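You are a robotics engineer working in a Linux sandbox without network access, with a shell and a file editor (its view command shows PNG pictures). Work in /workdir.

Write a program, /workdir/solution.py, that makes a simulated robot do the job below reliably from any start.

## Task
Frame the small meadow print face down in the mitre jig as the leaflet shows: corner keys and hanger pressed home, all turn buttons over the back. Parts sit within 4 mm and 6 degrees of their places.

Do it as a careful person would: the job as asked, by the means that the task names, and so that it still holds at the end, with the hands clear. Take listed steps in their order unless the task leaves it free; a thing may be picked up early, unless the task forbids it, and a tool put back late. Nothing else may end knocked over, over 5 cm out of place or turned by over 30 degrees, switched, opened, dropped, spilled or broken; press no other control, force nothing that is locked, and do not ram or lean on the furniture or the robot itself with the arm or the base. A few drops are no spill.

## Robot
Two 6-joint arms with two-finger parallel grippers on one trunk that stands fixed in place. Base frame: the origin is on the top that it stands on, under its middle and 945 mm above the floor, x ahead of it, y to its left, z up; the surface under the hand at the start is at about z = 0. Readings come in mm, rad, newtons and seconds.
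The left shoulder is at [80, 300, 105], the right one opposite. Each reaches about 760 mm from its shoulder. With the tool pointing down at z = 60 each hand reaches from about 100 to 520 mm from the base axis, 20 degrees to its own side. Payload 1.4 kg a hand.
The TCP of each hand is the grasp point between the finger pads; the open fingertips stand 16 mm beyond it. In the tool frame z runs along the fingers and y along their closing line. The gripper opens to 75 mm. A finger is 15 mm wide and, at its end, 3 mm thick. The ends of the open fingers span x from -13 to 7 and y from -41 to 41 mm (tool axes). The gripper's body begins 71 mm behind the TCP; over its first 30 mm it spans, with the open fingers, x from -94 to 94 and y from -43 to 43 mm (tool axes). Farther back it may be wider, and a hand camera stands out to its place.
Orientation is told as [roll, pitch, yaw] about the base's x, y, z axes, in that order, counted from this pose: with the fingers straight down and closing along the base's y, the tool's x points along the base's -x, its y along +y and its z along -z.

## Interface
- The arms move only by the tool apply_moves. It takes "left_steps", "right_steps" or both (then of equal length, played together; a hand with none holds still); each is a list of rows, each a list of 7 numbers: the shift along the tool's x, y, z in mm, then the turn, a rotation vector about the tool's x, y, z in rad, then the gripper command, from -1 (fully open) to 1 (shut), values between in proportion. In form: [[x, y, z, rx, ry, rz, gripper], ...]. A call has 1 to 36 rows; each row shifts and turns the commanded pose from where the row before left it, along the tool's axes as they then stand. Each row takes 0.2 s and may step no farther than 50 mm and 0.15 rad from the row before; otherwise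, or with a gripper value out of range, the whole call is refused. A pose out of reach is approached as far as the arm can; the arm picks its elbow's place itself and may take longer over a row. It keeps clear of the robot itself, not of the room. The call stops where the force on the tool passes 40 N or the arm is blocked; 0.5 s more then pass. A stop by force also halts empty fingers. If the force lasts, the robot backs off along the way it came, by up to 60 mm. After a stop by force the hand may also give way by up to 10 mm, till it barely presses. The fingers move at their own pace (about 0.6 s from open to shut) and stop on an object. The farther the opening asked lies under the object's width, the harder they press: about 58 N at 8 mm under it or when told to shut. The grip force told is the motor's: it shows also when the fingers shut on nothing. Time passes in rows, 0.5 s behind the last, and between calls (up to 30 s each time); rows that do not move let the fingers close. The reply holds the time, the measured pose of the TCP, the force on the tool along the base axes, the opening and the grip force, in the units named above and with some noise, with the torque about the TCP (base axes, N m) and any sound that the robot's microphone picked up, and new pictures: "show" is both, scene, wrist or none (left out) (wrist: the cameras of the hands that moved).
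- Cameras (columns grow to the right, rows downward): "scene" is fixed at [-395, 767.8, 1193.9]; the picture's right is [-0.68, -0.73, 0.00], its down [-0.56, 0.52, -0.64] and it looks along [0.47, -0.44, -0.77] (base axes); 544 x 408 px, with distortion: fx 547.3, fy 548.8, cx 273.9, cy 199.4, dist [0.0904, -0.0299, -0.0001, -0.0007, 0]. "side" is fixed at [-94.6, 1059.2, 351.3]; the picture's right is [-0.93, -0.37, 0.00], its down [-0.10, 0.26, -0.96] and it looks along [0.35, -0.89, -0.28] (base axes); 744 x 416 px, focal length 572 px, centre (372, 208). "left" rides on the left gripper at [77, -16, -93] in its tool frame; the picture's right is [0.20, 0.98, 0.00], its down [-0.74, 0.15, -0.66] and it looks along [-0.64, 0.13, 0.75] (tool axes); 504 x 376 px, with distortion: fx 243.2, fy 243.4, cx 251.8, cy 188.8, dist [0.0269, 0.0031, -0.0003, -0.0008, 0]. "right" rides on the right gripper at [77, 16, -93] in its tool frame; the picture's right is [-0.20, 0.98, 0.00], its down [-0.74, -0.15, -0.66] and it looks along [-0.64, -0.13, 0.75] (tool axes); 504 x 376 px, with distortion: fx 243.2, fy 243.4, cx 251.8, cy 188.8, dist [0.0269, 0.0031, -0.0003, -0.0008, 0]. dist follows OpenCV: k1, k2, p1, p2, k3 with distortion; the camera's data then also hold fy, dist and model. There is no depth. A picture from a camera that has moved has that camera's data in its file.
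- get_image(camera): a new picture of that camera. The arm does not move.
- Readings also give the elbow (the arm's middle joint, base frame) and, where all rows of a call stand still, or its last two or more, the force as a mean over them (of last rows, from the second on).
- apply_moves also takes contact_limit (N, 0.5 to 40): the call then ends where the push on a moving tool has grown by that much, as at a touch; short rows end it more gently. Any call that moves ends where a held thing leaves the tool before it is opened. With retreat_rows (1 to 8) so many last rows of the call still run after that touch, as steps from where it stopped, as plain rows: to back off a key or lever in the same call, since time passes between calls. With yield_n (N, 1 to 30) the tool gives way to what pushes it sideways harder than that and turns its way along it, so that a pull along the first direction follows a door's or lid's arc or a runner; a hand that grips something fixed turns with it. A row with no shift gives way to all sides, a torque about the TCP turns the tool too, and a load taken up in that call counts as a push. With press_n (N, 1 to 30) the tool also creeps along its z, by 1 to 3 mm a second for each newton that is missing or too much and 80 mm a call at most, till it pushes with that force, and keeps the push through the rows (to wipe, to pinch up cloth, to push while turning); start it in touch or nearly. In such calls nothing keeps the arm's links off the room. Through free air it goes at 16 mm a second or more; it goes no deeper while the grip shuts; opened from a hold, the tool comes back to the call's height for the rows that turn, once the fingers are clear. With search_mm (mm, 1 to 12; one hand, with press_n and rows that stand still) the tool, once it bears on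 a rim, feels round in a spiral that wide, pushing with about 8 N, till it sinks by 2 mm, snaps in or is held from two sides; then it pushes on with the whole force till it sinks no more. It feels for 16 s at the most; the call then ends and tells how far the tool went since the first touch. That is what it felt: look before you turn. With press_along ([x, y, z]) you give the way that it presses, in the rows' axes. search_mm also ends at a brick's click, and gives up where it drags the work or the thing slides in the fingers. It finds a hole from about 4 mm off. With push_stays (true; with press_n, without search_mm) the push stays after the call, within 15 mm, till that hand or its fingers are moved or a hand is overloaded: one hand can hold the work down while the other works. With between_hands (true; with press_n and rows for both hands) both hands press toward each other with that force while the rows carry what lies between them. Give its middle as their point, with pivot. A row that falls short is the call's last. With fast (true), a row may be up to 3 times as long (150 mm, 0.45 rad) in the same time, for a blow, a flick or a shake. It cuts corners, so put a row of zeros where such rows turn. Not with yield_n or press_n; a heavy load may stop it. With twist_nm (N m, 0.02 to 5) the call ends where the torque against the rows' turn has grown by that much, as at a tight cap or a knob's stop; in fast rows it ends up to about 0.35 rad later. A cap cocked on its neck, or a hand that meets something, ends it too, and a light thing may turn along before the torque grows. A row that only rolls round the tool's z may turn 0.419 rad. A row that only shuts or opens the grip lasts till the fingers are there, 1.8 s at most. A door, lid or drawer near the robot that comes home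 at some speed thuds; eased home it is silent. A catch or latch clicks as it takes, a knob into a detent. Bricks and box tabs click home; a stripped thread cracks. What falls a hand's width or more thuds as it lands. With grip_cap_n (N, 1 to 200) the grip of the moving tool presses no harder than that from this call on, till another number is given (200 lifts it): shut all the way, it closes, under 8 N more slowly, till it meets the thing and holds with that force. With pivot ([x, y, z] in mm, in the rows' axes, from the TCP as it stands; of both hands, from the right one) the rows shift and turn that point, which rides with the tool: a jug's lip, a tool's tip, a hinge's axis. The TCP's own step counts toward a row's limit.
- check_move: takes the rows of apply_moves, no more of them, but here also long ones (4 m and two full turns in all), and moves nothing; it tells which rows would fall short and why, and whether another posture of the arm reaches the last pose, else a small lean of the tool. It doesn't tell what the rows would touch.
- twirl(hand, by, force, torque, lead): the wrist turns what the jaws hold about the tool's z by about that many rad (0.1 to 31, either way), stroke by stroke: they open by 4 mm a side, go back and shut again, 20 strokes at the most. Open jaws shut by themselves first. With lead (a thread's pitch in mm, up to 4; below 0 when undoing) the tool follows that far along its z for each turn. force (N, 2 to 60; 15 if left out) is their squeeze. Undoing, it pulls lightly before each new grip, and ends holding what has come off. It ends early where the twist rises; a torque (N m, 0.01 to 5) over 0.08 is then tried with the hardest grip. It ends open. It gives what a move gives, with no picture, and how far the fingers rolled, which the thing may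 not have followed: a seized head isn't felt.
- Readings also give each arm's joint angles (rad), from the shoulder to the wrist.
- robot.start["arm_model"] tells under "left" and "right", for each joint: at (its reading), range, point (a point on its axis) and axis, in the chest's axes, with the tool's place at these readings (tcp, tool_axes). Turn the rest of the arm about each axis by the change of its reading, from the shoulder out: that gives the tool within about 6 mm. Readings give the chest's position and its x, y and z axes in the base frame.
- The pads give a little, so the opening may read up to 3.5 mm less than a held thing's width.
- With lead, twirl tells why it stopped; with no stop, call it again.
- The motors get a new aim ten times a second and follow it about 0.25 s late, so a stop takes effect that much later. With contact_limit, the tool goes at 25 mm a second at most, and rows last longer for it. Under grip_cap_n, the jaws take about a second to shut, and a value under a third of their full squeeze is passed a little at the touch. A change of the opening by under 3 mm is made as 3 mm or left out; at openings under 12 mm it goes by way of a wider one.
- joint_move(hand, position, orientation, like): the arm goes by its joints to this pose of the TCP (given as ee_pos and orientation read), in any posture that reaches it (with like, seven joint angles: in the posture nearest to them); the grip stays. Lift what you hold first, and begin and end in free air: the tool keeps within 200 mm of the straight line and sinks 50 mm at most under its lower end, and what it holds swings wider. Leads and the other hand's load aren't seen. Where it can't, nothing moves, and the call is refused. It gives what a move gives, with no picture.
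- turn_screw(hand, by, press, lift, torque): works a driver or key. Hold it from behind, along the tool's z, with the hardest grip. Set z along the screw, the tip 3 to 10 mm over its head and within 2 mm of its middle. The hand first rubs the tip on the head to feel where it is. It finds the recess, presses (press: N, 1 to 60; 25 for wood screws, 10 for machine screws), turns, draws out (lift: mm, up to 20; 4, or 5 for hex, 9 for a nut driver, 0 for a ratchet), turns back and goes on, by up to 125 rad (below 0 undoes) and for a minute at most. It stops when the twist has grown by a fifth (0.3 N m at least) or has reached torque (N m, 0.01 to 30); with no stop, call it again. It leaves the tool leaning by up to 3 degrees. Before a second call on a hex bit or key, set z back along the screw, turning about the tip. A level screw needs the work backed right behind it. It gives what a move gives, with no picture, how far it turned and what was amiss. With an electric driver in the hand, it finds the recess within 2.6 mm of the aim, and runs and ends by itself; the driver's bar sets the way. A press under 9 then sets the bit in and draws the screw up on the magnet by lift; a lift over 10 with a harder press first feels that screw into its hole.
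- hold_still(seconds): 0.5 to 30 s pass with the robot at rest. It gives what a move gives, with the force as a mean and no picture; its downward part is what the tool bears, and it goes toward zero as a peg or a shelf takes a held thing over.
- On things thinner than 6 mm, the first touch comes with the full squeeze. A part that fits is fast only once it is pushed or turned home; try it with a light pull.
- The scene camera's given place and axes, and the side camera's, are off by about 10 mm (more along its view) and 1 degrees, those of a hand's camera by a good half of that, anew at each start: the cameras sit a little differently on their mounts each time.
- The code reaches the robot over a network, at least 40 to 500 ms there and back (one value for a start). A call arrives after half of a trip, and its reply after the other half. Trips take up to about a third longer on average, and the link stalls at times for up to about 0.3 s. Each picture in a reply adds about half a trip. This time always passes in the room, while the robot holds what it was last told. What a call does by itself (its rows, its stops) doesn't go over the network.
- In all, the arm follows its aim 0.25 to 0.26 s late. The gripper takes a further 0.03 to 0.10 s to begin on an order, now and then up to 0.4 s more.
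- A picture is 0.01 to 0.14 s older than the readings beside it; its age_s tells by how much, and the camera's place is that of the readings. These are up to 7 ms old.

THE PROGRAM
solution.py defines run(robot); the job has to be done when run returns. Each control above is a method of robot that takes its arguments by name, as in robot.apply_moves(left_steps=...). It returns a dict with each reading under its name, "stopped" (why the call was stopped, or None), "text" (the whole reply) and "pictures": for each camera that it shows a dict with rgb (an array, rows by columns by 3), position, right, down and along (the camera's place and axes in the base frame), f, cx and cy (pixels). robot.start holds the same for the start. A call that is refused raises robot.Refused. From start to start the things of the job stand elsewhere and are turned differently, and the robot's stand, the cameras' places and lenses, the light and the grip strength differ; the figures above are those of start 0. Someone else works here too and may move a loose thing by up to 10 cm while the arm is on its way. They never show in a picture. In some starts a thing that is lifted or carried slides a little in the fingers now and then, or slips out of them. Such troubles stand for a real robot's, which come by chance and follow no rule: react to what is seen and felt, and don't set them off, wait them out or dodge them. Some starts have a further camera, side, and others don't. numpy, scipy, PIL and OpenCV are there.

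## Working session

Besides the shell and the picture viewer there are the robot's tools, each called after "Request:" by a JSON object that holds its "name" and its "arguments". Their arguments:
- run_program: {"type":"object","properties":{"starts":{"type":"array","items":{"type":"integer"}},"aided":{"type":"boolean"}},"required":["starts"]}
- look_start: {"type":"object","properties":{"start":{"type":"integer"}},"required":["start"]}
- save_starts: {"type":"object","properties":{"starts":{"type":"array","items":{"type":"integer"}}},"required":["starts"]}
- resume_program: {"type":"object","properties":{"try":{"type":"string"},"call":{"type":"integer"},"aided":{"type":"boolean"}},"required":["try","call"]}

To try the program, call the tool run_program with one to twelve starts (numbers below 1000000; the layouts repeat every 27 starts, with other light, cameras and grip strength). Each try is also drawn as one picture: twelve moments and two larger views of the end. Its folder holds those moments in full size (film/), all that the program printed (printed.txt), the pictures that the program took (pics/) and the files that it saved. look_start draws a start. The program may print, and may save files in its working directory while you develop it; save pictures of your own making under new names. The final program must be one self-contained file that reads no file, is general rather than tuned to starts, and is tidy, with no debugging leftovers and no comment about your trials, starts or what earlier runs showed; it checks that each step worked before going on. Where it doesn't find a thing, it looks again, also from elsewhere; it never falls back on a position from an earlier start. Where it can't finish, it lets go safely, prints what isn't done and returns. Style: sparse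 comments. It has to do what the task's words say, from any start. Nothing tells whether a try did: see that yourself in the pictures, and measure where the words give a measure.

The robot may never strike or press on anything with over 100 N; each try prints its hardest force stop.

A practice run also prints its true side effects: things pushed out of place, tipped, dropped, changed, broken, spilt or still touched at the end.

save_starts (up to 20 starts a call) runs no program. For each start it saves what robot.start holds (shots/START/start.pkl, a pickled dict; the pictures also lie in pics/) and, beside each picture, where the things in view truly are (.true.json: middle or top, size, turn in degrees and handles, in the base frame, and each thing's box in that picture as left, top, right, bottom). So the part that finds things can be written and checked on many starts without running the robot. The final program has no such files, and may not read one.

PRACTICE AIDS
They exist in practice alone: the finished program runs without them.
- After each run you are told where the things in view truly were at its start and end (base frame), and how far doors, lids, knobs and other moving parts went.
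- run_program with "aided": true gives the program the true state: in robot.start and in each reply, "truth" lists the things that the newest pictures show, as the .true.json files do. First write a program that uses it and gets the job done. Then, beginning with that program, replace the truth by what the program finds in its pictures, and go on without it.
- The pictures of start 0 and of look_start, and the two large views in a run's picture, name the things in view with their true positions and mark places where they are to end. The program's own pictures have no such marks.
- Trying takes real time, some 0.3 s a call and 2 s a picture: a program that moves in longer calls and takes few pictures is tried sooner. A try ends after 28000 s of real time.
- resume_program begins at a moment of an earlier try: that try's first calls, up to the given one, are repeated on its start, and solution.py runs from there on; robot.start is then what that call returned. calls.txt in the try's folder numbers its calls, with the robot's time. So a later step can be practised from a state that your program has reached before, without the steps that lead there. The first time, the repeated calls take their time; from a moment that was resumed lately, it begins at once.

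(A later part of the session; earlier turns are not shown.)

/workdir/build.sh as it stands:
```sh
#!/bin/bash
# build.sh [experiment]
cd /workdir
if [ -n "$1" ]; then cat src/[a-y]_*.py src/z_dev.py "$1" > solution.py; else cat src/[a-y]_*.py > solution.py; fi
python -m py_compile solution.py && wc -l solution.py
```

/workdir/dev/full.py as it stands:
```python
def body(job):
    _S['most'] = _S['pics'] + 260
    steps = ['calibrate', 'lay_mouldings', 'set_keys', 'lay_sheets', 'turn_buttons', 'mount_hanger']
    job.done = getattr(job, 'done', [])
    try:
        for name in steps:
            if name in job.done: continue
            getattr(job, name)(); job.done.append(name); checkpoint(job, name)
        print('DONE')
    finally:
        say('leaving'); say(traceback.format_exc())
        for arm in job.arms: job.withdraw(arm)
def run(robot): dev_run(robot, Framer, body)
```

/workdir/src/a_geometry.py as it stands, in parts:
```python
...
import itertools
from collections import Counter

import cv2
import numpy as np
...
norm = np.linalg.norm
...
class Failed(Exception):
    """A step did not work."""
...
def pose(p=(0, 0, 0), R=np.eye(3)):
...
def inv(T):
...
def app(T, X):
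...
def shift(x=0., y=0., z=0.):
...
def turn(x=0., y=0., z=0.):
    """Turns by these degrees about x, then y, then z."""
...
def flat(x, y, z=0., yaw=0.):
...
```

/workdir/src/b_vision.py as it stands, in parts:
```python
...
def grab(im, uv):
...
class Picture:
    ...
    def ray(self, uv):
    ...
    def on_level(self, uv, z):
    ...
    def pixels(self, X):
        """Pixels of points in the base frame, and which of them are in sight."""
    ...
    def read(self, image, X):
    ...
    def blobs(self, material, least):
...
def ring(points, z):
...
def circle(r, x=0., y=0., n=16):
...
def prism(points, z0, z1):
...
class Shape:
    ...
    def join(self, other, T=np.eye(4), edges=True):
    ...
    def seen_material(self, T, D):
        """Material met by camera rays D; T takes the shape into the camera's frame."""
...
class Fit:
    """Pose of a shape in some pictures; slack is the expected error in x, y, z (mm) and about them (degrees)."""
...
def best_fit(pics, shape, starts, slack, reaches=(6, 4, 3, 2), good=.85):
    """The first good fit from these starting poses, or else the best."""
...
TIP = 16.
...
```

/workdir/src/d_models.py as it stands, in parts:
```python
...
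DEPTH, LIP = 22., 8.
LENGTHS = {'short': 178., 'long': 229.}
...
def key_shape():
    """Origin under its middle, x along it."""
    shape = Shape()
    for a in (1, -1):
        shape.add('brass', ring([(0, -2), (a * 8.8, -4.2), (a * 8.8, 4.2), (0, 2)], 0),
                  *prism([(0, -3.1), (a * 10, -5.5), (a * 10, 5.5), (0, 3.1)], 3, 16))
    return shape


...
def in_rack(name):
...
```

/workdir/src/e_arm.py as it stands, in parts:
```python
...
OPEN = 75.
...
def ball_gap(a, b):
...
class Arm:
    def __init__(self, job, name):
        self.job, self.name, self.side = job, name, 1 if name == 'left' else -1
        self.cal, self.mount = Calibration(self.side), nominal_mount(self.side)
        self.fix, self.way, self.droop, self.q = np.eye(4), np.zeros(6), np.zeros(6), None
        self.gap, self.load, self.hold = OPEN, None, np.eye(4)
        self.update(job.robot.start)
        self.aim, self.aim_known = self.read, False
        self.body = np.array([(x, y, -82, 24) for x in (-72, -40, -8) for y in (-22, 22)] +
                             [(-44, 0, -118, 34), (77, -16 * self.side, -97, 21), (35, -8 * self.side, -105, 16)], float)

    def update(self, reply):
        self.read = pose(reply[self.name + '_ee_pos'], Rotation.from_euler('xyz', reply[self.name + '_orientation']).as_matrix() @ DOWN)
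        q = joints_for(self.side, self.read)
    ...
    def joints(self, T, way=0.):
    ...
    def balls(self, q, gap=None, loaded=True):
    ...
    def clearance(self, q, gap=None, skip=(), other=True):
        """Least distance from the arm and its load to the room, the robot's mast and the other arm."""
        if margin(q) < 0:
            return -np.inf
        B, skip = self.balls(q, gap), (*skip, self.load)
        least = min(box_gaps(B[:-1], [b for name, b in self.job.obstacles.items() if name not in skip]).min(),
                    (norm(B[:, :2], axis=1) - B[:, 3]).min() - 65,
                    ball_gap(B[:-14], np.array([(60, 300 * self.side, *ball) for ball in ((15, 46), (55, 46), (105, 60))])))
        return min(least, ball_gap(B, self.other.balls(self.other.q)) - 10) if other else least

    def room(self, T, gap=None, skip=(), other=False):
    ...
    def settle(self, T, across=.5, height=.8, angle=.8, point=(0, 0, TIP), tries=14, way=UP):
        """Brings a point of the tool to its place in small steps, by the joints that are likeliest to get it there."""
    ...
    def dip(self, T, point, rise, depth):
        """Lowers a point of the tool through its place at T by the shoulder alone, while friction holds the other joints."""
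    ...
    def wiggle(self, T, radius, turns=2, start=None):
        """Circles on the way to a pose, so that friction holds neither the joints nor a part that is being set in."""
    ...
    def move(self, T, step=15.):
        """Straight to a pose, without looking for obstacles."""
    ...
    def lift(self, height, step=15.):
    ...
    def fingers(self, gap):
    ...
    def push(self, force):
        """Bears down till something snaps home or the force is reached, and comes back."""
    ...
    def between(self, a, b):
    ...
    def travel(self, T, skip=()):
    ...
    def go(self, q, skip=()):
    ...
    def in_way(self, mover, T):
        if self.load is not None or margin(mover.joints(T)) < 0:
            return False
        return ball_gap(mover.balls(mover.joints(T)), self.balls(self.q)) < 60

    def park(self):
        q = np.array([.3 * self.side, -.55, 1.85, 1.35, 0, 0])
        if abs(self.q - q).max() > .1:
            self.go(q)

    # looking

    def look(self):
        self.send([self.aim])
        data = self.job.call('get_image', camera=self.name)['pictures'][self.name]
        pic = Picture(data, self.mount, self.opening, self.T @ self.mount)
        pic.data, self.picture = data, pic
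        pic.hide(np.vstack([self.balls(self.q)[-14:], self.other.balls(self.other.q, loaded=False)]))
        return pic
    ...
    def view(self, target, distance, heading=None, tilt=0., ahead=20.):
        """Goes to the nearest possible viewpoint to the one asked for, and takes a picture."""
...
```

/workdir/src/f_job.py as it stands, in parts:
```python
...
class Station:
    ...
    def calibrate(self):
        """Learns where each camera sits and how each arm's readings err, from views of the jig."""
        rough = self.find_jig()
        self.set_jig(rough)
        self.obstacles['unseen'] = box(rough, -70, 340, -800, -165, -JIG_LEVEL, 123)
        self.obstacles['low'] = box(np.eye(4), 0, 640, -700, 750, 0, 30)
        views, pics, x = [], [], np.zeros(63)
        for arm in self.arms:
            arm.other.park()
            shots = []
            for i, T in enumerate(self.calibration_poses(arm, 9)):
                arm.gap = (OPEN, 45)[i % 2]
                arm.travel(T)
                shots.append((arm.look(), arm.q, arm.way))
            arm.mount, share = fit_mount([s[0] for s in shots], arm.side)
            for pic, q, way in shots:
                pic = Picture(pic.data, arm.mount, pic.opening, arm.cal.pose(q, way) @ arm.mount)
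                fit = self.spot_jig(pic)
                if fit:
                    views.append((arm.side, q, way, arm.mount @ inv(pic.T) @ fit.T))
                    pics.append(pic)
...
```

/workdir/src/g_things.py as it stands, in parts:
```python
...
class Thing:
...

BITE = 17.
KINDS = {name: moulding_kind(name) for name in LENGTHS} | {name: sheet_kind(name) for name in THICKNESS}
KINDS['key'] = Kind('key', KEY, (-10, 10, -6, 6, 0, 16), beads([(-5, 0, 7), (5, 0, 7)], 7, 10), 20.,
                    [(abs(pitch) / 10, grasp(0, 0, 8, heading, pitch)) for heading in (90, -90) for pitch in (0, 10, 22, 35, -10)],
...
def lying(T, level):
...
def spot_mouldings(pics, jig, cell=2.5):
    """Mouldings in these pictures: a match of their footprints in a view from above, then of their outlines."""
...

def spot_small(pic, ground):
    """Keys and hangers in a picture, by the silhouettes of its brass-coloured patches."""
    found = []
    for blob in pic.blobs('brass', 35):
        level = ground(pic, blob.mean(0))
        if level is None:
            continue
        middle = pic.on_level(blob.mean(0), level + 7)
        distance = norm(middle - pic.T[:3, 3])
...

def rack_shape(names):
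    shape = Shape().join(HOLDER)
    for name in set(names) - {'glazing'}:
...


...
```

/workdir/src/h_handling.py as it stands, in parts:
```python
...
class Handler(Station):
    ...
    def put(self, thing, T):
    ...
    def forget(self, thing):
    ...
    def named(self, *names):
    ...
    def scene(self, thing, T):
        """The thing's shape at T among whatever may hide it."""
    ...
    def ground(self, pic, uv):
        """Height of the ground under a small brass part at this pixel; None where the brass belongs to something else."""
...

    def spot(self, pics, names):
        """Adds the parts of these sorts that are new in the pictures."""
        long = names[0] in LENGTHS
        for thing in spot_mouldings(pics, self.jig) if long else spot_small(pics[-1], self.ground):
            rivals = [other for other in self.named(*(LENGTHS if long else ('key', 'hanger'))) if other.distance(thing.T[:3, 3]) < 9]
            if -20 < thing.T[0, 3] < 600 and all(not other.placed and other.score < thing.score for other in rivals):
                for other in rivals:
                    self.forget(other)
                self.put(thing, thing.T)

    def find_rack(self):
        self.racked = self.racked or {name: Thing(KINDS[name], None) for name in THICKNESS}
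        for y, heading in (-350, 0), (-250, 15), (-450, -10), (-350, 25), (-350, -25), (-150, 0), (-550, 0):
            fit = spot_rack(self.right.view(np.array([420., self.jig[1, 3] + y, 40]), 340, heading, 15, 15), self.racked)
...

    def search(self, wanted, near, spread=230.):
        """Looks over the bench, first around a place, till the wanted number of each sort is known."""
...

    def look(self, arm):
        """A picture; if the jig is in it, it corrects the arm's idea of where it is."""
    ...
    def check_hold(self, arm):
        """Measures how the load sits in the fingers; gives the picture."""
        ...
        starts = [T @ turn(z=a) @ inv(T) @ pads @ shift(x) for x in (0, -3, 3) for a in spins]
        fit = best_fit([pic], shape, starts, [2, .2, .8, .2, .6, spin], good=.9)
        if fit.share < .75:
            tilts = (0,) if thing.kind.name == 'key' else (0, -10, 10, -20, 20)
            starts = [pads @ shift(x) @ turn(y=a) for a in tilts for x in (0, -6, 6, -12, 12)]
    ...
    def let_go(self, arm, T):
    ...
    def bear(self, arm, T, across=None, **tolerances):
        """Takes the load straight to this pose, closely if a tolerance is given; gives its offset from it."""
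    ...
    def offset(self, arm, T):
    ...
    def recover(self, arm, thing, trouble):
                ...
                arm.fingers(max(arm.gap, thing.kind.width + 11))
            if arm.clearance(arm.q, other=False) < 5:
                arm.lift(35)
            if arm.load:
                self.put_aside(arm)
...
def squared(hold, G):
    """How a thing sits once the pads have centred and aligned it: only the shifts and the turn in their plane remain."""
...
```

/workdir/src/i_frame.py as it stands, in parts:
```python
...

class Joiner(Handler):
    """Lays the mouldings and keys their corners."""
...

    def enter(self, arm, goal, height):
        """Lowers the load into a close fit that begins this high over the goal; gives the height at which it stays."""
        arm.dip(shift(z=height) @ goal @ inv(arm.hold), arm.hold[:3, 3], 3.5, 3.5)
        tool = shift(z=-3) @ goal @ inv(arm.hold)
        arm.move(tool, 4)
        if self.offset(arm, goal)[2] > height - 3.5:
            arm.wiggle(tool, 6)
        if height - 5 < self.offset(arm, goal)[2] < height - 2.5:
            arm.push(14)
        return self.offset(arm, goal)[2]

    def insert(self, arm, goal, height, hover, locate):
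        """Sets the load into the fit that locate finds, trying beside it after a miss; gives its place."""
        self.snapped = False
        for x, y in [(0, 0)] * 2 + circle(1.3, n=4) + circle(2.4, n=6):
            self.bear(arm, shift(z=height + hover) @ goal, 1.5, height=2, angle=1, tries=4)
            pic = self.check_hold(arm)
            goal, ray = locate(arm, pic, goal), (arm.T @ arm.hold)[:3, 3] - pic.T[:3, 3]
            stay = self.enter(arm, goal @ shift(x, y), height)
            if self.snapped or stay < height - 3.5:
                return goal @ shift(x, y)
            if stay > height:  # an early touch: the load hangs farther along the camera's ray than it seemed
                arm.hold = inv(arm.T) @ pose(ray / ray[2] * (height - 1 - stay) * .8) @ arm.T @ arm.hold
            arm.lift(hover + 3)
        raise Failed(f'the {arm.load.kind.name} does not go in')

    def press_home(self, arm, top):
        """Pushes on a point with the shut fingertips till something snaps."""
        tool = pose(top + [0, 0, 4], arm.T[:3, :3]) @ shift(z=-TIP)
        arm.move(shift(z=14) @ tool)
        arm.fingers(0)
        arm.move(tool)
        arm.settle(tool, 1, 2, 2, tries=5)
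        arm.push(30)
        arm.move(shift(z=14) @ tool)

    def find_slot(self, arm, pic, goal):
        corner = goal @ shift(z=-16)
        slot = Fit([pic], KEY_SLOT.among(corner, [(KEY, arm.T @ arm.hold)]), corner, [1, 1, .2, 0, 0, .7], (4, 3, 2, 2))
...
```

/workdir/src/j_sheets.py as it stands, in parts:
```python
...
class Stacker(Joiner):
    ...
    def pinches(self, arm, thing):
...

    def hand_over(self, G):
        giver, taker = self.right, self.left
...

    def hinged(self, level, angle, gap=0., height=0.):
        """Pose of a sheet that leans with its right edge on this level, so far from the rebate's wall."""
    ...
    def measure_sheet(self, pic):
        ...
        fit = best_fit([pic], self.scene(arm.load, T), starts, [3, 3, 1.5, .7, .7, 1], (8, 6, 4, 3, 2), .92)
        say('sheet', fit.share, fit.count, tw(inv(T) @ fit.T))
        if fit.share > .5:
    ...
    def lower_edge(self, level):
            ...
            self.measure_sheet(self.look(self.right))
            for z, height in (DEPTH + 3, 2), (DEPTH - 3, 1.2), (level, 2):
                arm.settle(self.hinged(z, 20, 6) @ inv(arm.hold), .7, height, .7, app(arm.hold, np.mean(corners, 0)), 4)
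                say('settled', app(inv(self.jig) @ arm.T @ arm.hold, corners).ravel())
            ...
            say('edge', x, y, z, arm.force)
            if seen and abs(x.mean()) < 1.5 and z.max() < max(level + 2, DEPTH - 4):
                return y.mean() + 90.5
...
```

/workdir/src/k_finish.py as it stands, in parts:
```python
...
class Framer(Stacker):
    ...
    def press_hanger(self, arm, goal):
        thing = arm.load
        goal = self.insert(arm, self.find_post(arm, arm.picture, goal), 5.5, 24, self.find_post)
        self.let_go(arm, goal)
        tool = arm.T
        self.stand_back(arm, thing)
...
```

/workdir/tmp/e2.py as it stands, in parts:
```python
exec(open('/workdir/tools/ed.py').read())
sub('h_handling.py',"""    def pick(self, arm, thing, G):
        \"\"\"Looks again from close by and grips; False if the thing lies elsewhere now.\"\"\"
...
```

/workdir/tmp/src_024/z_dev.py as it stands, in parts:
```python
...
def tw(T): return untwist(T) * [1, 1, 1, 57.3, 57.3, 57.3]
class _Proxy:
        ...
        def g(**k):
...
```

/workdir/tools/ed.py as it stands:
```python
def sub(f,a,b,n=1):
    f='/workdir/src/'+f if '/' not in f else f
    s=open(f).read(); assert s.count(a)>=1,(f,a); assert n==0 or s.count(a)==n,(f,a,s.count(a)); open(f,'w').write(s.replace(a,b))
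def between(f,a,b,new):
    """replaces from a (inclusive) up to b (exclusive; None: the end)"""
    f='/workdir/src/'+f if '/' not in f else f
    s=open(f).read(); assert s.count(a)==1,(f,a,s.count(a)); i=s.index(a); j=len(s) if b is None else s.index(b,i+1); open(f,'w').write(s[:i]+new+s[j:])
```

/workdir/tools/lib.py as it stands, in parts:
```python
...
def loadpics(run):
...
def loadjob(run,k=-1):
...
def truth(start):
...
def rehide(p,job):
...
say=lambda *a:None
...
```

```bash
cd /workdir && cp -r src tmp/src_028 && cat > tmp/e1.py <<'E'
exec(open('tools/ed.py').read())
# key model
sub('d_models.py',"""ring([(0, -2), (a * 8.8, -4.2), (a * 8.8, 4.2), (0, 2)], 0),
                  *prism([(0, -3.1), (a * 10, -5.5), (a * 10, 5.5), (0, 3.1)], 3, 16))""","""ring([(0, -1.9), (a * 8.7, -4.1), (a * 8.7, 4.1), (0, 1.9)], 0),
                  *prism([(0, -3.05), (a * 9.94, -5.44), (a * 9.94, 5.44), (0, 3.05)], 3, 16))""")
# parking
sub('e_arm.py',"""        self.aim, self.aim_known = self.read, False
        self.body = np.array([(x, y, -82, 24) for x in (-72, -40, -8) for y in (-22, 22)] +
                             [(-44, 0, -118, 34), (77, -16 * self.side, -97, 21), (35, -8 * self.side, -105, 16)], float)
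""","""        self.aim, self.aim_known = self.read, False
        self.body = np.array([(x, y, -82, 24) for x in (-72, -40, -8) for y in (-22, 22)] +
                             [(-44, 0, -118, 34), (77, -16 * self.side, -97, 21), (35, -8 * self.side, -105, 16)], float)
        self.parked = np.array([.85 * self.side, -.55, 1.85, 1.35, 0, 0])
        self.parked_balls = self.balls(self.parked)[-23:]
""")
sub('e_arm.py',"""        \"\"\"Least distance from the arm and its load to the room, the robot's mast and the other arm.\"\"\"""",
"""        \"\"\"Least distance from the arm and its load to the room, the mast and the other arm, as it is or else parked.\"\"\"""")
sub('e_arm.py',"""        return min(least, ball_gap(B, self.other.balls(self.other.q)) - 10) if other else least
""","""        return min(least, ball_gap(B, self.other.balls(self.other.q)) - 10 if other else ball_gap(B, self.other.parked_balls) - 35)
""")
between('e_arm.py',"    def park(self):","    # looking","""    def park(self):
        if abs(self.q - self.parked).max() > .1:
            self.go(self.parked)

""")
sub('e_arm.py',"self.balls(self.q)) < 60","self.balls(self.q)) < 80")
# small parts
between('g_things.py',"def spot_small(pic, ground):","def rack_shape",'''def brass_patches(pic, ground):
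    """Middles of the brass-coloured patches that are about as large as a key or a hanger."""
    for blob in pic.blobs('brass', 25):
        level = ground(pic, blob.mean(0))
        if level is not None:
            middle = pic.on_level(blob.mean(0), level + 7)
            distance = norm(middle - pic.T[:3, 3])
            if distance < 560 and 80 < len(blob) * (distance / pic.f[0]) ** 2 / norm(pic.ray(blob.mean(0))) ** 3 < 1000:
                yield middle


def spot_small(pic, middle):
    """The key or hanger that makes this patch, by its silhouette; None if neither does."""
    level, r = middle[2] - 7, int(30 * pic.f[0] / app(inv(pic.T), middle)[2])
    uv = (pic.pixels(middle[None])[0].round() + np.stack(np.meshgrid(*[np.arange(-r, r + 1, 1 + r // 25)] * 2), -1)).reshape(-1, 2)
    uv = uv[(uv >= 0).all(1) & (uv < pic.size).all(1)]
    uv = uv[grab(pic.hidden, uv) < .5]
    D, brass = pic.ray(uv), grab(pic.maps['brass'], uv)
    guesses = []
    for kind in KINDS['key'], KINDS['hanger']:
        for yaw in range(0, 360 // len(kind.turns), 12):
            T = flat(middle[0], middle[1], level, yaw) @ shift(-np.mean(kind.extent[:2]) * .7)
            inside = kind.shape.seen_material(inv(pic.T) @ T, D) != 'none'
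            guesses.append((np.minimum(inside, brass).sum() / (np.maximum(inside, brass).sum() + 1), kind, T))
    fits = [(Fit([pic], kind.shape, T, [4, 4, .5, .5, .5, 12], (5, 3, 2, 2)), kind)
            for overlap, kind, T in sorted(guesses, key=lambda g: -g[0])[:5] if overlap > .5]
    if fits:
        fit, kind = max(fits, key=lambda f: f[0].share)
        if fit.share > .7 and fit.count > 14:
            return Thing(kind, lying(fit.T, level), fit.share * fit.count ** .5)


''')
between('h_handling.py',"    def spot(self, pics, names):","    def find_rack",'''    def spot(self, pics, names):
        """Adds the parts of these sorts that are new in the pictures; gives the brass patches that it saw."""
        long = names[0] in LENGTHS
        patches = [] if long else [p for p in brass_patches(pics[-1], self.ground) if -20 < p[0] < 600]
        for thing in spot_mouldings(pics, self.jig) if long else filter(None, (spot_small(pics[-1], p) for p in patches)):
            rivals = [other for other in self.named(*(LENGTHS if long else SMALL)) if other.distance(thing.T[:3, 3]) < 9]
            if -20 < thing.T[0, 3] < 600 and all(not other.placed and other.score < thing.score for other in rivals):
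                for other in rivals:
                    self.forget(other)
                self.put(thing, thing.T)
        return patches

''')
sub('g_things.py',"BITE = 17.\n","BITE = 17.\nSMALL = 'key', 'hanger'\n")
between('h_handling.py',"    def search(self, wanted","    def look(self, arm):",'''    def close_look(self, p):
        for arm in sorted(self.arms, key=lambda arm: abs(p[1] - 300 * arm.side)):
            with suppress(Failed):
                return [arm.view(p, 210)]
        return []

    def search(self, wanted, near, spread=230.):
        """Looks over the bench, first around a place, till the wanted number of each sort is known."""
        cells = np.array([(x, y, 10.) for x in range(20, 620, 25) for y in range(-690, 760, 25)])
        cells = cells[(abs(app(inv(self.jig), cells)[:, :2] - [400, 0]) > [270, 220]).any(1)]
        weight = np.exp(-.5 * (norm((cells - near)[:, :2], axis=1) / spread) ** 2) + .01
        pics, vantages, patches, followed = [], [], [], []
        while any(len(self.named(name)) < n for name, n in wanted.items()):
            if len(pics) == 28:
                raise Failed('not found: ' + ', '.join(name for name, n in wanted.items() if len(self.named(name)) < n))
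            patches = [p for p in patches if all(thing.distance(p) > 14 for thing in self.named(*SMALL))
                       and all(norm(p - q) > 30 for q in followed)]
            if patches and len(followed) < len(pics) / 2:
                followed.append(min(patches, key=lambda p: norm(p - near)))
                say('patch', followed[-1])
                pics += self.close_look(followed[-1])
            else:
                vantages = vantages or [v for arm in self.arms for v in self.vantages(arm, cells)]
                arm, T, seen = vantages.pop(int(np.argmax([v[2] @ weight for v in vantages])))
                arm.gap = OPEN
                arm.travel(T)
                pics.append(self.look(arm))
                weight *= 1 - .85 * seen
            patches += self.spot(pics[-6:], list(wanted))

''')
sub('a_geometry.py',"from collections import Counter\n","from collections import Counter\nfrom contextlib import suppress\n")
sub('h_handling.py',"fit = best_fit([pic], shape, starts, [2, .2, .8, .2, .6, spin], good=.9)",
 "firm = thing.kind.name == 'key'\n        fit = best_fit([pic], shape, starts, [2, .2, .35 if firm else .8, .2, .2 if firm else .6, spin], good=.9)")
sub('h_handling.py',"tilts = (0,) if thing.kind.name == 'key' else","tilts = (0,) if firm else")
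sub('h_handling.py',"""            if arm.clearance(arm.q, other=False) < 5:
                arm.lift(35)
            if arm.load:""","""            arm.other.park()
            if arm.clearance(arm.q, other=False) < 5:
                with suppress(Short):
                    arm.lift(35)
            if arm.load:""")
E
python3 tmp/e1.py && cat > tmp/v.py <<'E'
exec(open('tools/lib.py').read())
import re
for s in (1,4,5,7,8,11,12,13,19,26):
    run=f'028_start{s}'; P=loadpics(run); job=loadjob(run,1); L=open(f'runs/{run}/log.txt').read()
    a=int(re.search(r'p(\d+)\] CHECKPOINT lay_m',L)[1]); m=re.search(r'p(\d+)\] plan key',L); b=int(m[1]) if m else len(P)
    T=[np.array(x['centre']) for x in truth(s) if 'key' in x['name'] or 'hanger' in x['name']]
    out=[]
    for i in range(a+1,b+1):
        p=rehide(P[i],job)
        for m in brass_patches(p,job.ground):
            if not -20<m[0]<600: continue
            t=spot_small(p,m); d=min(norm((m-x)[:2]) for x in T)
            out.append(f"{i}:{t.kind.name[0] if t else '?'}"+(f'{m[:2].round().astype(int).tolist()}' if d>14 else ''))
    print(s,' '.join(out))
E
python3 tmp/v.py
```

```text
1 45:k 45:? 45:h 45:k 45:? 46:h 46:k 46:k 46:?[316, -854] 46:?[316, -888] 48:k 48:k
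4 42:k 42:k 42:? 42:k 43:k 43:? 44:k 44:k 44:k 44:h
5 59:k 59:h 59:? 60:k 60:h 60:?[370, -851] 60:?[369, -887] 60:?[309, -843] 60:k 61:? 62:h 62:k 62:k 62:k
7 44:k 44:? 44:? 44:? 44:h 45:k 45:h 45:?[371, -733] 45:?[371, -767] 45:?[309, -724] 46:k 46:? 47:h 47:? 47:? 48:k 48:? 50:?[359, -713] 50:?[359, -748] 50:?[296, -705] 51:k 51:? 51:? 51:h 54:k 54:k 57:h 57:k 59:?[253, -709] 61:k 61:h 63:k 63:k 63:k
8 41:k 41:h 42:k 42:h 42:k 44:k 45:h 45:? 46:? 46:k[146, -254] 46:h 46:k 47:? 48:?[326, -891] 48:?[326, -927] 48:?[263, -883] 49:h 49:?[360, -396] 49:k 50:? 52:? 52:k 53:?[145, -257] 53:? 53:? 53:? 55:h 55:k 56:?[304, 772] 57:?[329, -889] 57:?[329, -924] 59:?[309, 774] 59:?[250, 774]
11 41:h 42:k 42:k 42:k 42:?[340, -706] 42:?[275, -697] 42:?[339, -741] 44:k 44:h
12 42:h 42:? 43:k 43:k 43:k 44:k 44:k 44:k
13 45:k 45:k 46:h 46:k 47:k 48:? 49:k 49:k 49:h
19 49:? 49:k 49:?[354, -867] 49:?[353, -901] 49:?[290, -858] 49:h 49:? 50:k 51:? 51:? 51:?[209, -496] 52:h 52:k
26 41:? 41:k 41:? 41:k 41:? 42:k 42:k 42:?[234, -642] 43:? 43:h 43:? 43:? 44:k 44:k 44:k 44:?[312, -675] 44:?[312, -710]
```

```bash
cd /workdir && cat > tmp/e2.py <<'E'
exec(open('tools/ed.py').read())
sub('h_handling.py',"if -20 < p[0] < 600]","if -20 < p[0] < 600 and abs(p[1] - self.jig[1, 3]) < 620]")
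between('i_frame.py',"    def enter(self","    def find_slot",'''    def enter(self, arm, goal, height):
        """Lowers the load into a close fit that begins this high over the goal; gives the height at which it stays."""
        tool = goal @ inv(arm.hold)
        arm.dip(shift(z=height - 1) @ tool, arm.hold[:3, 3], 4.5, 2.5)
        arm.move(shift(z=-3) @ tool, 4)
        if self.offset(arm, goal)[2] > ENTERED:
            arm.wiggle(shift(z=-4) @ tool, 6, 5, shift(z=height) @ tool)
        return self.offset(arm, goal)[2]

    def insert(self, arm, goal, height, hover, locate):
        """Sets the load into the fit that locate finds, trying beside it after a miss; gives its place."""
        self.snapped = False
        for along, across in [(0, 0), (1.3, 0), (-1.3, 0), (0, 0), (0, 1.3), (0, -1.3)] + circle(2.6, n=6):
            self.bear(arm, shift(z=height + hover) @ goal, 1.5, height=2, angle=1, tries=4)
            pic = self.check_hold(arm)
            goal, ray = locate(arm, pic, goal), (arm.T @ arm.hold)[:3, 3] - pic.T[:3, 3]
            aim = pose(app(turn(z=np.degrees(np.arctan2(ray[1], ray[0]))), (along, across, 0))) @ goal
            stay = self.enter(arm, aim, height)
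            if self.snapped or stay < ENTERED:
                return aim
            if stay > height:  # an early touch: the load hangs farther along the camera's ray than it seemed
                arm.hold = inv(arm.T) @ pose(ray / ray[2] * (height - 1 - stay) * .8) @ arm.T @ arm.hold
            arm.lift(hover + 3)
        raise Failed(f'the {arm.load.kind.name} does not go in')

    def press_home(self, arm, top):
        """Pushes on a point with the shut fingertips till something snaps, unless the part stands too high to be in."""
        tool = pose(top + [0, 0, 4], arm.T[:3, :3]) @ shift(z=-TIP)
        arm.move(shift(z=14) @ tool)
        arm.fingers(0)
        arm.move(tool)
        say('tips', tw(inv(tool) @ arm.T), arm.force)
        if arm.T[2, 3] - tool[2, 3] < 6:
            arm.settle(tool, 1, 2, 2, tries=5)
            arm.push(30)
        arm.move(shift(z=14) @ tool)

''')
sub('i_frame.py',"class Joiner(Handler):","ENTERED = 1.8\n\n\nclass Joiner(Handler):")
sub('k_finish.py',"""self.find_post)
        self.let_go(arm, goal)""","""self.find_post)
        arm.push(18)
        self.let_go(arm, goal)""")
between('j_sheets.py',"    def hand_over(self, G):","    def hinged",'''    def meetings(self, G):
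        """Poses of the right hand's sheet at which the left can take it by the grasp G, the best first."""
        giver, taker, options = self.right, self.left, []
        for _ in range(600):
            x, y, z, yaw, pitch, roll = self.random.uniform((280, -150, 200, -80, 0, 25), (380, 100, 280, -20, 40, 60))
            S = flat(x, y, z, yaw) @ turn(roll, pitch) @ pose(R=in_rack('back')[:3, :3])
            qs = [arm.joints(T @ shift(z=back)) for arm, T in ((giver, S @ inv(giver.hold)), (taker, S @ G)) for back in (0, -50)]
            if min(map(margin, qs)) > .15:
                room = min(*(arm.clearance(q, 30, other=False) for arm, q in zip((giver, giver, taker, taker), qs)),
                           ball_gap(giver.balls(qs[0], loaded=False), taker.balls(qs[2], 30)))
                options.append((min(room, 45) + 30 * min(min(map(margin, qs)), .35) - abs(y - self.jig[1, 3]) / 100, S))
        say('handover', sorted(round(o[0], 1) for o in options)[-3:])
        return [S for _, S in sorted(options, key=lambda option: -option[0])]

    def hand_over(self, G):
        giver, taker = self.right, self.left
        thing = giver.load
        for S in self.meetings(G)[:4]:
            try:
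                giver.travel(S @ inv(giver.hold))
                goal = giver.T @ giver.hold @ G
                taker.gap = 30
                taker.travel(goal @ shift(z=-50))
                taker.move(goal, 10)
                taker.settle(goal, 1, 1, 1, tries=5)
                hold = inv(taker.T) @ giver.T @ giver.hold
                taker.fingers(0)
                say('taken', taker.opening, giver.opening, tw(inv(goal) @ taker.T), taker.force, giver.force)
                if self.pinches(taker, thing):
                    break
                G = G @ shift(z=8)
            except Slipped:
                raise
            except Failed as trouble:
                say('TROUBLE', trouble)
            taker.fingers(30)
            if taker.clearance(taker.q) < 15:
                taker.move(taker.T @ shift(z=-50))
            taker.park()
        else:
            raise Failed(f'the {thing.kind.name} was not handed over')
        giver.fingers(30)
        giver.load, taker.load, taker.hold = None, thing, squared(hold, G)
        giver.move(giver.T @ shift(z=-45))

''')
sub('j_sheets.py',"""        say('sheet', fit.share""","""        if fit.share < .65:
            pads = T @ shift(*app(inv(arm.hold), (0, 0, TIP - 6))[:2])
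            starts = [shift(z=z) @ pads @ turn(z=a) @ shift(x, y) @ inv(pads) @ T
                      for z in (0,) for a in (0, -4, 4, -8, 8) for y in (0, -9, 9) for x in (0, -8, 8)]
            slid = best_fit([pic], self.scene(arm.load, T), starts, [6, 6, 2, 1, 1, 4], (16, 11, 7, 5, 3, 2), .8)
            fit = slid if slid.share > fit.share + .1 else fit
        say('sheet', fit.share""")
sub('j_sheets.py',"""[shift(z=z) @ pads @ turn(z=a) @ shift(x, y) @ inv(pads) @ T
                      for z in (0,) for a in""","""[pads @ turn(z=a) @ shift(x, y) @ inv(pads) @ T for a in""")
sub('j_sheets.py',"""            for z, height in (DEPTH + 3, 2), (DEPTH - 3, 1.2), (level, 2):
                arm.settle(self.hinged(z, 20, 6) @""","""            for z, gap, height in (DEPTH + 3, 6, 2), (DEPTH - 3, 5.5, 1.2), (max(level, 13), 3.5, 2), (level, 3, 2):
                arm.settle(self.hinged(z, 20, gap) @""")
sub('j_sheets.py',"if seen and abs(x.mean()) < 1.5 and z.max() < max(level + 2, DEPTH - 4):",
 "if seen and abs(x.mean()) < 1.5 and z.max() < max(level + 2, DEPTH - 4) and (level > LIP or y.max() < -85.3):")
E
python3 tmp/e2.py && grep -h -E "edge|settled" runs/028_start{4,19}/log.txt | cut -c1-120 | head -50; cat tmp/t_mock.py | head -60
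```

```text
[430 p67] settled [-62.86 -84.44  26.71  64.14 -84.09  27.42]
[432 p67] settled [-63.52 -84.66  17.81  63.48 -85.1   18.04]
[436 p67] settled [-63.53 -84.04   8.74  63.47 -85.01   8.16]
[438 p68] edge [-63.62  63.37] [-84.62 -85.61] [9.   8.49] [-1.6 -0.8  0.8]
[476 p72] settled [-62.05 -84.5   24.9   64.95 -84.31  25.34]
[480 p72] settled [-62.4  -85.07  18.78  64.6  -85.11  19.3 ]
[484 p72] settled [-63.21 -84.12  10.75  63.79 -84.59  10.55]
[486 p73] edge [-62.07  64.93] [-84.21 -84.39] [10.52 10.48] [0.7 0.9 2. ]
[524 p77] settled [-63.33 -84.19  25.65  63.67 -84.29  25.68]
[527 p77] settled [-64.13 -84.04  19.8   62.87 -85.23  20.12]
[531 p77] settled [-63.01 -84.6   12.13  63.99 -85.81  12.17]
[533 p78] edge [-62.82  64.17] [-84.15 -85.36] [12.22 12.21] [ 0.4 -0.1  1.3]
[584 p84] settled [-63.52 -84.29  26.36  63.48 -84.32  26.95]
[588 p84] settled [-64.16 -84.12  18.48  62.84 -84.53  17.55]
[592 p84] settled [-62.61 -84.8   14.22  64.38 -85.66  14.66]
[594 p85] edge [-62.83  64.16] [-84.62 -85.79] [13.87 14.36] [ 0.6 -1.1  0.9]
[630 p89] settled [-63.92 -84.32  24.22  63.08 -84.68  24.88]
[634 p89] settled [-63.92 -84.73  18.96  63.08 -84.77  18.47]
[638 p89] settled [-62.33 -85.14  20.69  64.67 -85.02  21.89]
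[640 p90] edge [-62.32  64.67] [-85.11 -85.13] [20.59 21.88] [0.6 0.  1.7]
[644 p91] settled [-63.31 -84.73  24.65  63.69 -84.26  25.24]
[648 p91] settled [-62.43 -84.77  18.45  64.57 -84.32  18.25]
[652 p91] settled [-62.14 -84.74  18.98  64.86 -84.52  19.23]
[654 p92] edge [-61.51  65.49] [-85.06 -84.94] [19.43 19.73] [-1.9  0.6  0.1]
[659 p93] settled [-63.33 -84.16  25.16  63.67 -84.07  24.65]
[662 p93] settled [-63.47 -84.59  19.41  63.53 -85.18  19.32]
[662 p93] settled [-63.47 -84.59  19.41  63.53 -85.18  19.32]
[664 p94] edge [-63.48  63.52] [-87.8  -88.27] [18.15 18.05] [ 0.1 -0.9  1.1]
[478 p76] settled [-64.02 -84.53  25.69  62.98 -84.52  25.97]
[482 p76] settled [-63.27 -85.14  19.04  63.72 -84.77  17.95]
[486 p76] settled [-62.97 -83.88   8.4   64.03 -84.32   8.02]
[488 p77] edge [-63.44  63.56] [-84.14 -84.75] [8.46 7.94] [-1.4  0.7  0.9]
[532 p81] settled [-63.8  -83.87  25.88  63.19 -84.03  25.42]
[533 p81] settled [-63.7  -83.86  19.7   63.3  -84.38  18.94]
[537 p81] settled [-63.23 -84.85  11.01  63.77 -85.79  11.42]
[539 p82] edge [-62.19  64.81] [-85.   -85.73] [11.1 11.5] [-1.5  0.3  1.7]
[580 p86] settled [-63.22 -84.8   25.3   63.78 -84.44  25.46]
[584 p86] settled [-62.8  -84.61  17.74  64.2  -84.96  17.34]
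[587 p86] settled [-62.82 -84.16  12.45  64.17 -84.66  11.72]
[589 p87] edge [-62.75  64.25] [-84.19 -84.78] [13.05 12.41] [-0.5  0.4  0.5]
[627 p91] settled [-65.93 -83.85  24.75  61.06 -84.86  24.46]
[631 p91] settled [-61.85 -84.75  18.79  65.15 -84.78  19.58]
[635 p91] settled [-62.83 -83.71  15.47  64.17 -84.09  15.09]
[637 p92] edge [-63.4  63.6] [-83.34 -83.95] [15.43 15.08] [-0.2  0.9  0.6]
[675 p96] settled [-63.2  -84.57  26.03  63.79 -84.86  26.55]
[676 p96] settled [-63.83 -83.96  19.19  63.17 -84.27  18.18]
[676 p96] settled [-63.83 -83.96  19.19  63.17 -84.27  18.18]
[678 p97] edge [-63.9   63.09] [-85.91 -86.18] [18.67 17.5 ] [-2.1  0.3  2.3]
src=open('/workdir/tmp/t_plan.py').read().split("if __name__")[0]; exec(src)
import traceback
_S={'calls':0}
j=setup(2); P=loadpics('024_start2')
j.robot.r['pictures']={'left':P[36].data,'right':P[53].data}; j.calibrated=True
for a in j.arms: a.aim_known=True; a.park(); a.look()
for t in j.named(*LENGTHS): j.forget(t)
for name,slot in SIDES.values(): t=Thing(KINDS[name],None); j.put(t,j.jig@slot); t.placed=True
def attempt(f,*a):
    try: print(f.__name__,f(*a))
    except Failed as e: print(f.__name__,'Failed',e)
goal=j.jig@CORNERS[0]@shift(z=16)
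k,thing,((arm,i),T,last)=j.next_carry([('key',goal)],Counter())
attempt(j.pick,arm,thing,i)
arm.load,arm.hold=thing,inv(thing.kind.grasps[i][1]); arm.gap=20; arm.lift(60)
attempt(j.carry,arm,T); attempt(j.press_key,arm,T)
print(arm.load, j.robot.n)
arm.load=thing; arm.gap=20; print(j.recover(arm,thing,Failed('x')), thing.T[:3,3])
attempt(j.search,{'key':5},np.array([300,-300,0.]))
thing=j.named('hanger')[0]; goal=j.jig@shift(POST_AT,0,DEPTH)
k,thing,((arm,i),T,last)=j.next_carry([('hanger',goal)],Counter())
arm.load,arm.hold=thing,inv(thing.kind.grasps[i][1]); arm.gap=18
attempt(j.carry,arm,T); attempt(j.press_hanger,arm,T)
for a in j.arms: attempt(j.withdraw,a)
```

```bash
cd /workdir && python3 - <<'E'
exec(open('tools/ed.py').read())
sub('j_sheets.py',"(max(level, 13), 3.5, 2)","((DEPTH - 3 + level) / 2, 3.5, 2)")
E
(timeout 500 python3 tmp/t_mock.py 2>&1 | tail -20) & (timeout 550 python3 tmp/t_plan.py 12 1 7 8 2>&1 | tail -30 | cut -c1-200); wait
```

```text
pick Failed the key is gone
carry None
press_key Failed the key is not where it was put
None 196
[302.08 -31.99  17.1 ] [302.08 -31.99  17.1 ]
search Failed not found: key
carry None
press_hanger Failed the hanger is not where it was put
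withdraw None
withdraw None
12 115.0 [2, 2, 4, 1] LLLlL LRrLrL 8 8 6 8 8 R
1 -85.0 [2, 2, 4, 1] l(10 s)RRLlR RRRR 8 4 8 5 2 R
7 115.0 [2, 2, 4, 1] LLLlL LRrLR 5 7 4 5 7 R
8 -85.0 [2, 2, 3, 1] l(10 s)RRLlR RLrR 9 9 10 9 9 rR
```

```bash
cd /workdir && ./build.sh dev/full.py && python3 -c "import ast;ast.parse(open('solution.py').read())"
```

```text
2124 solution.py
```

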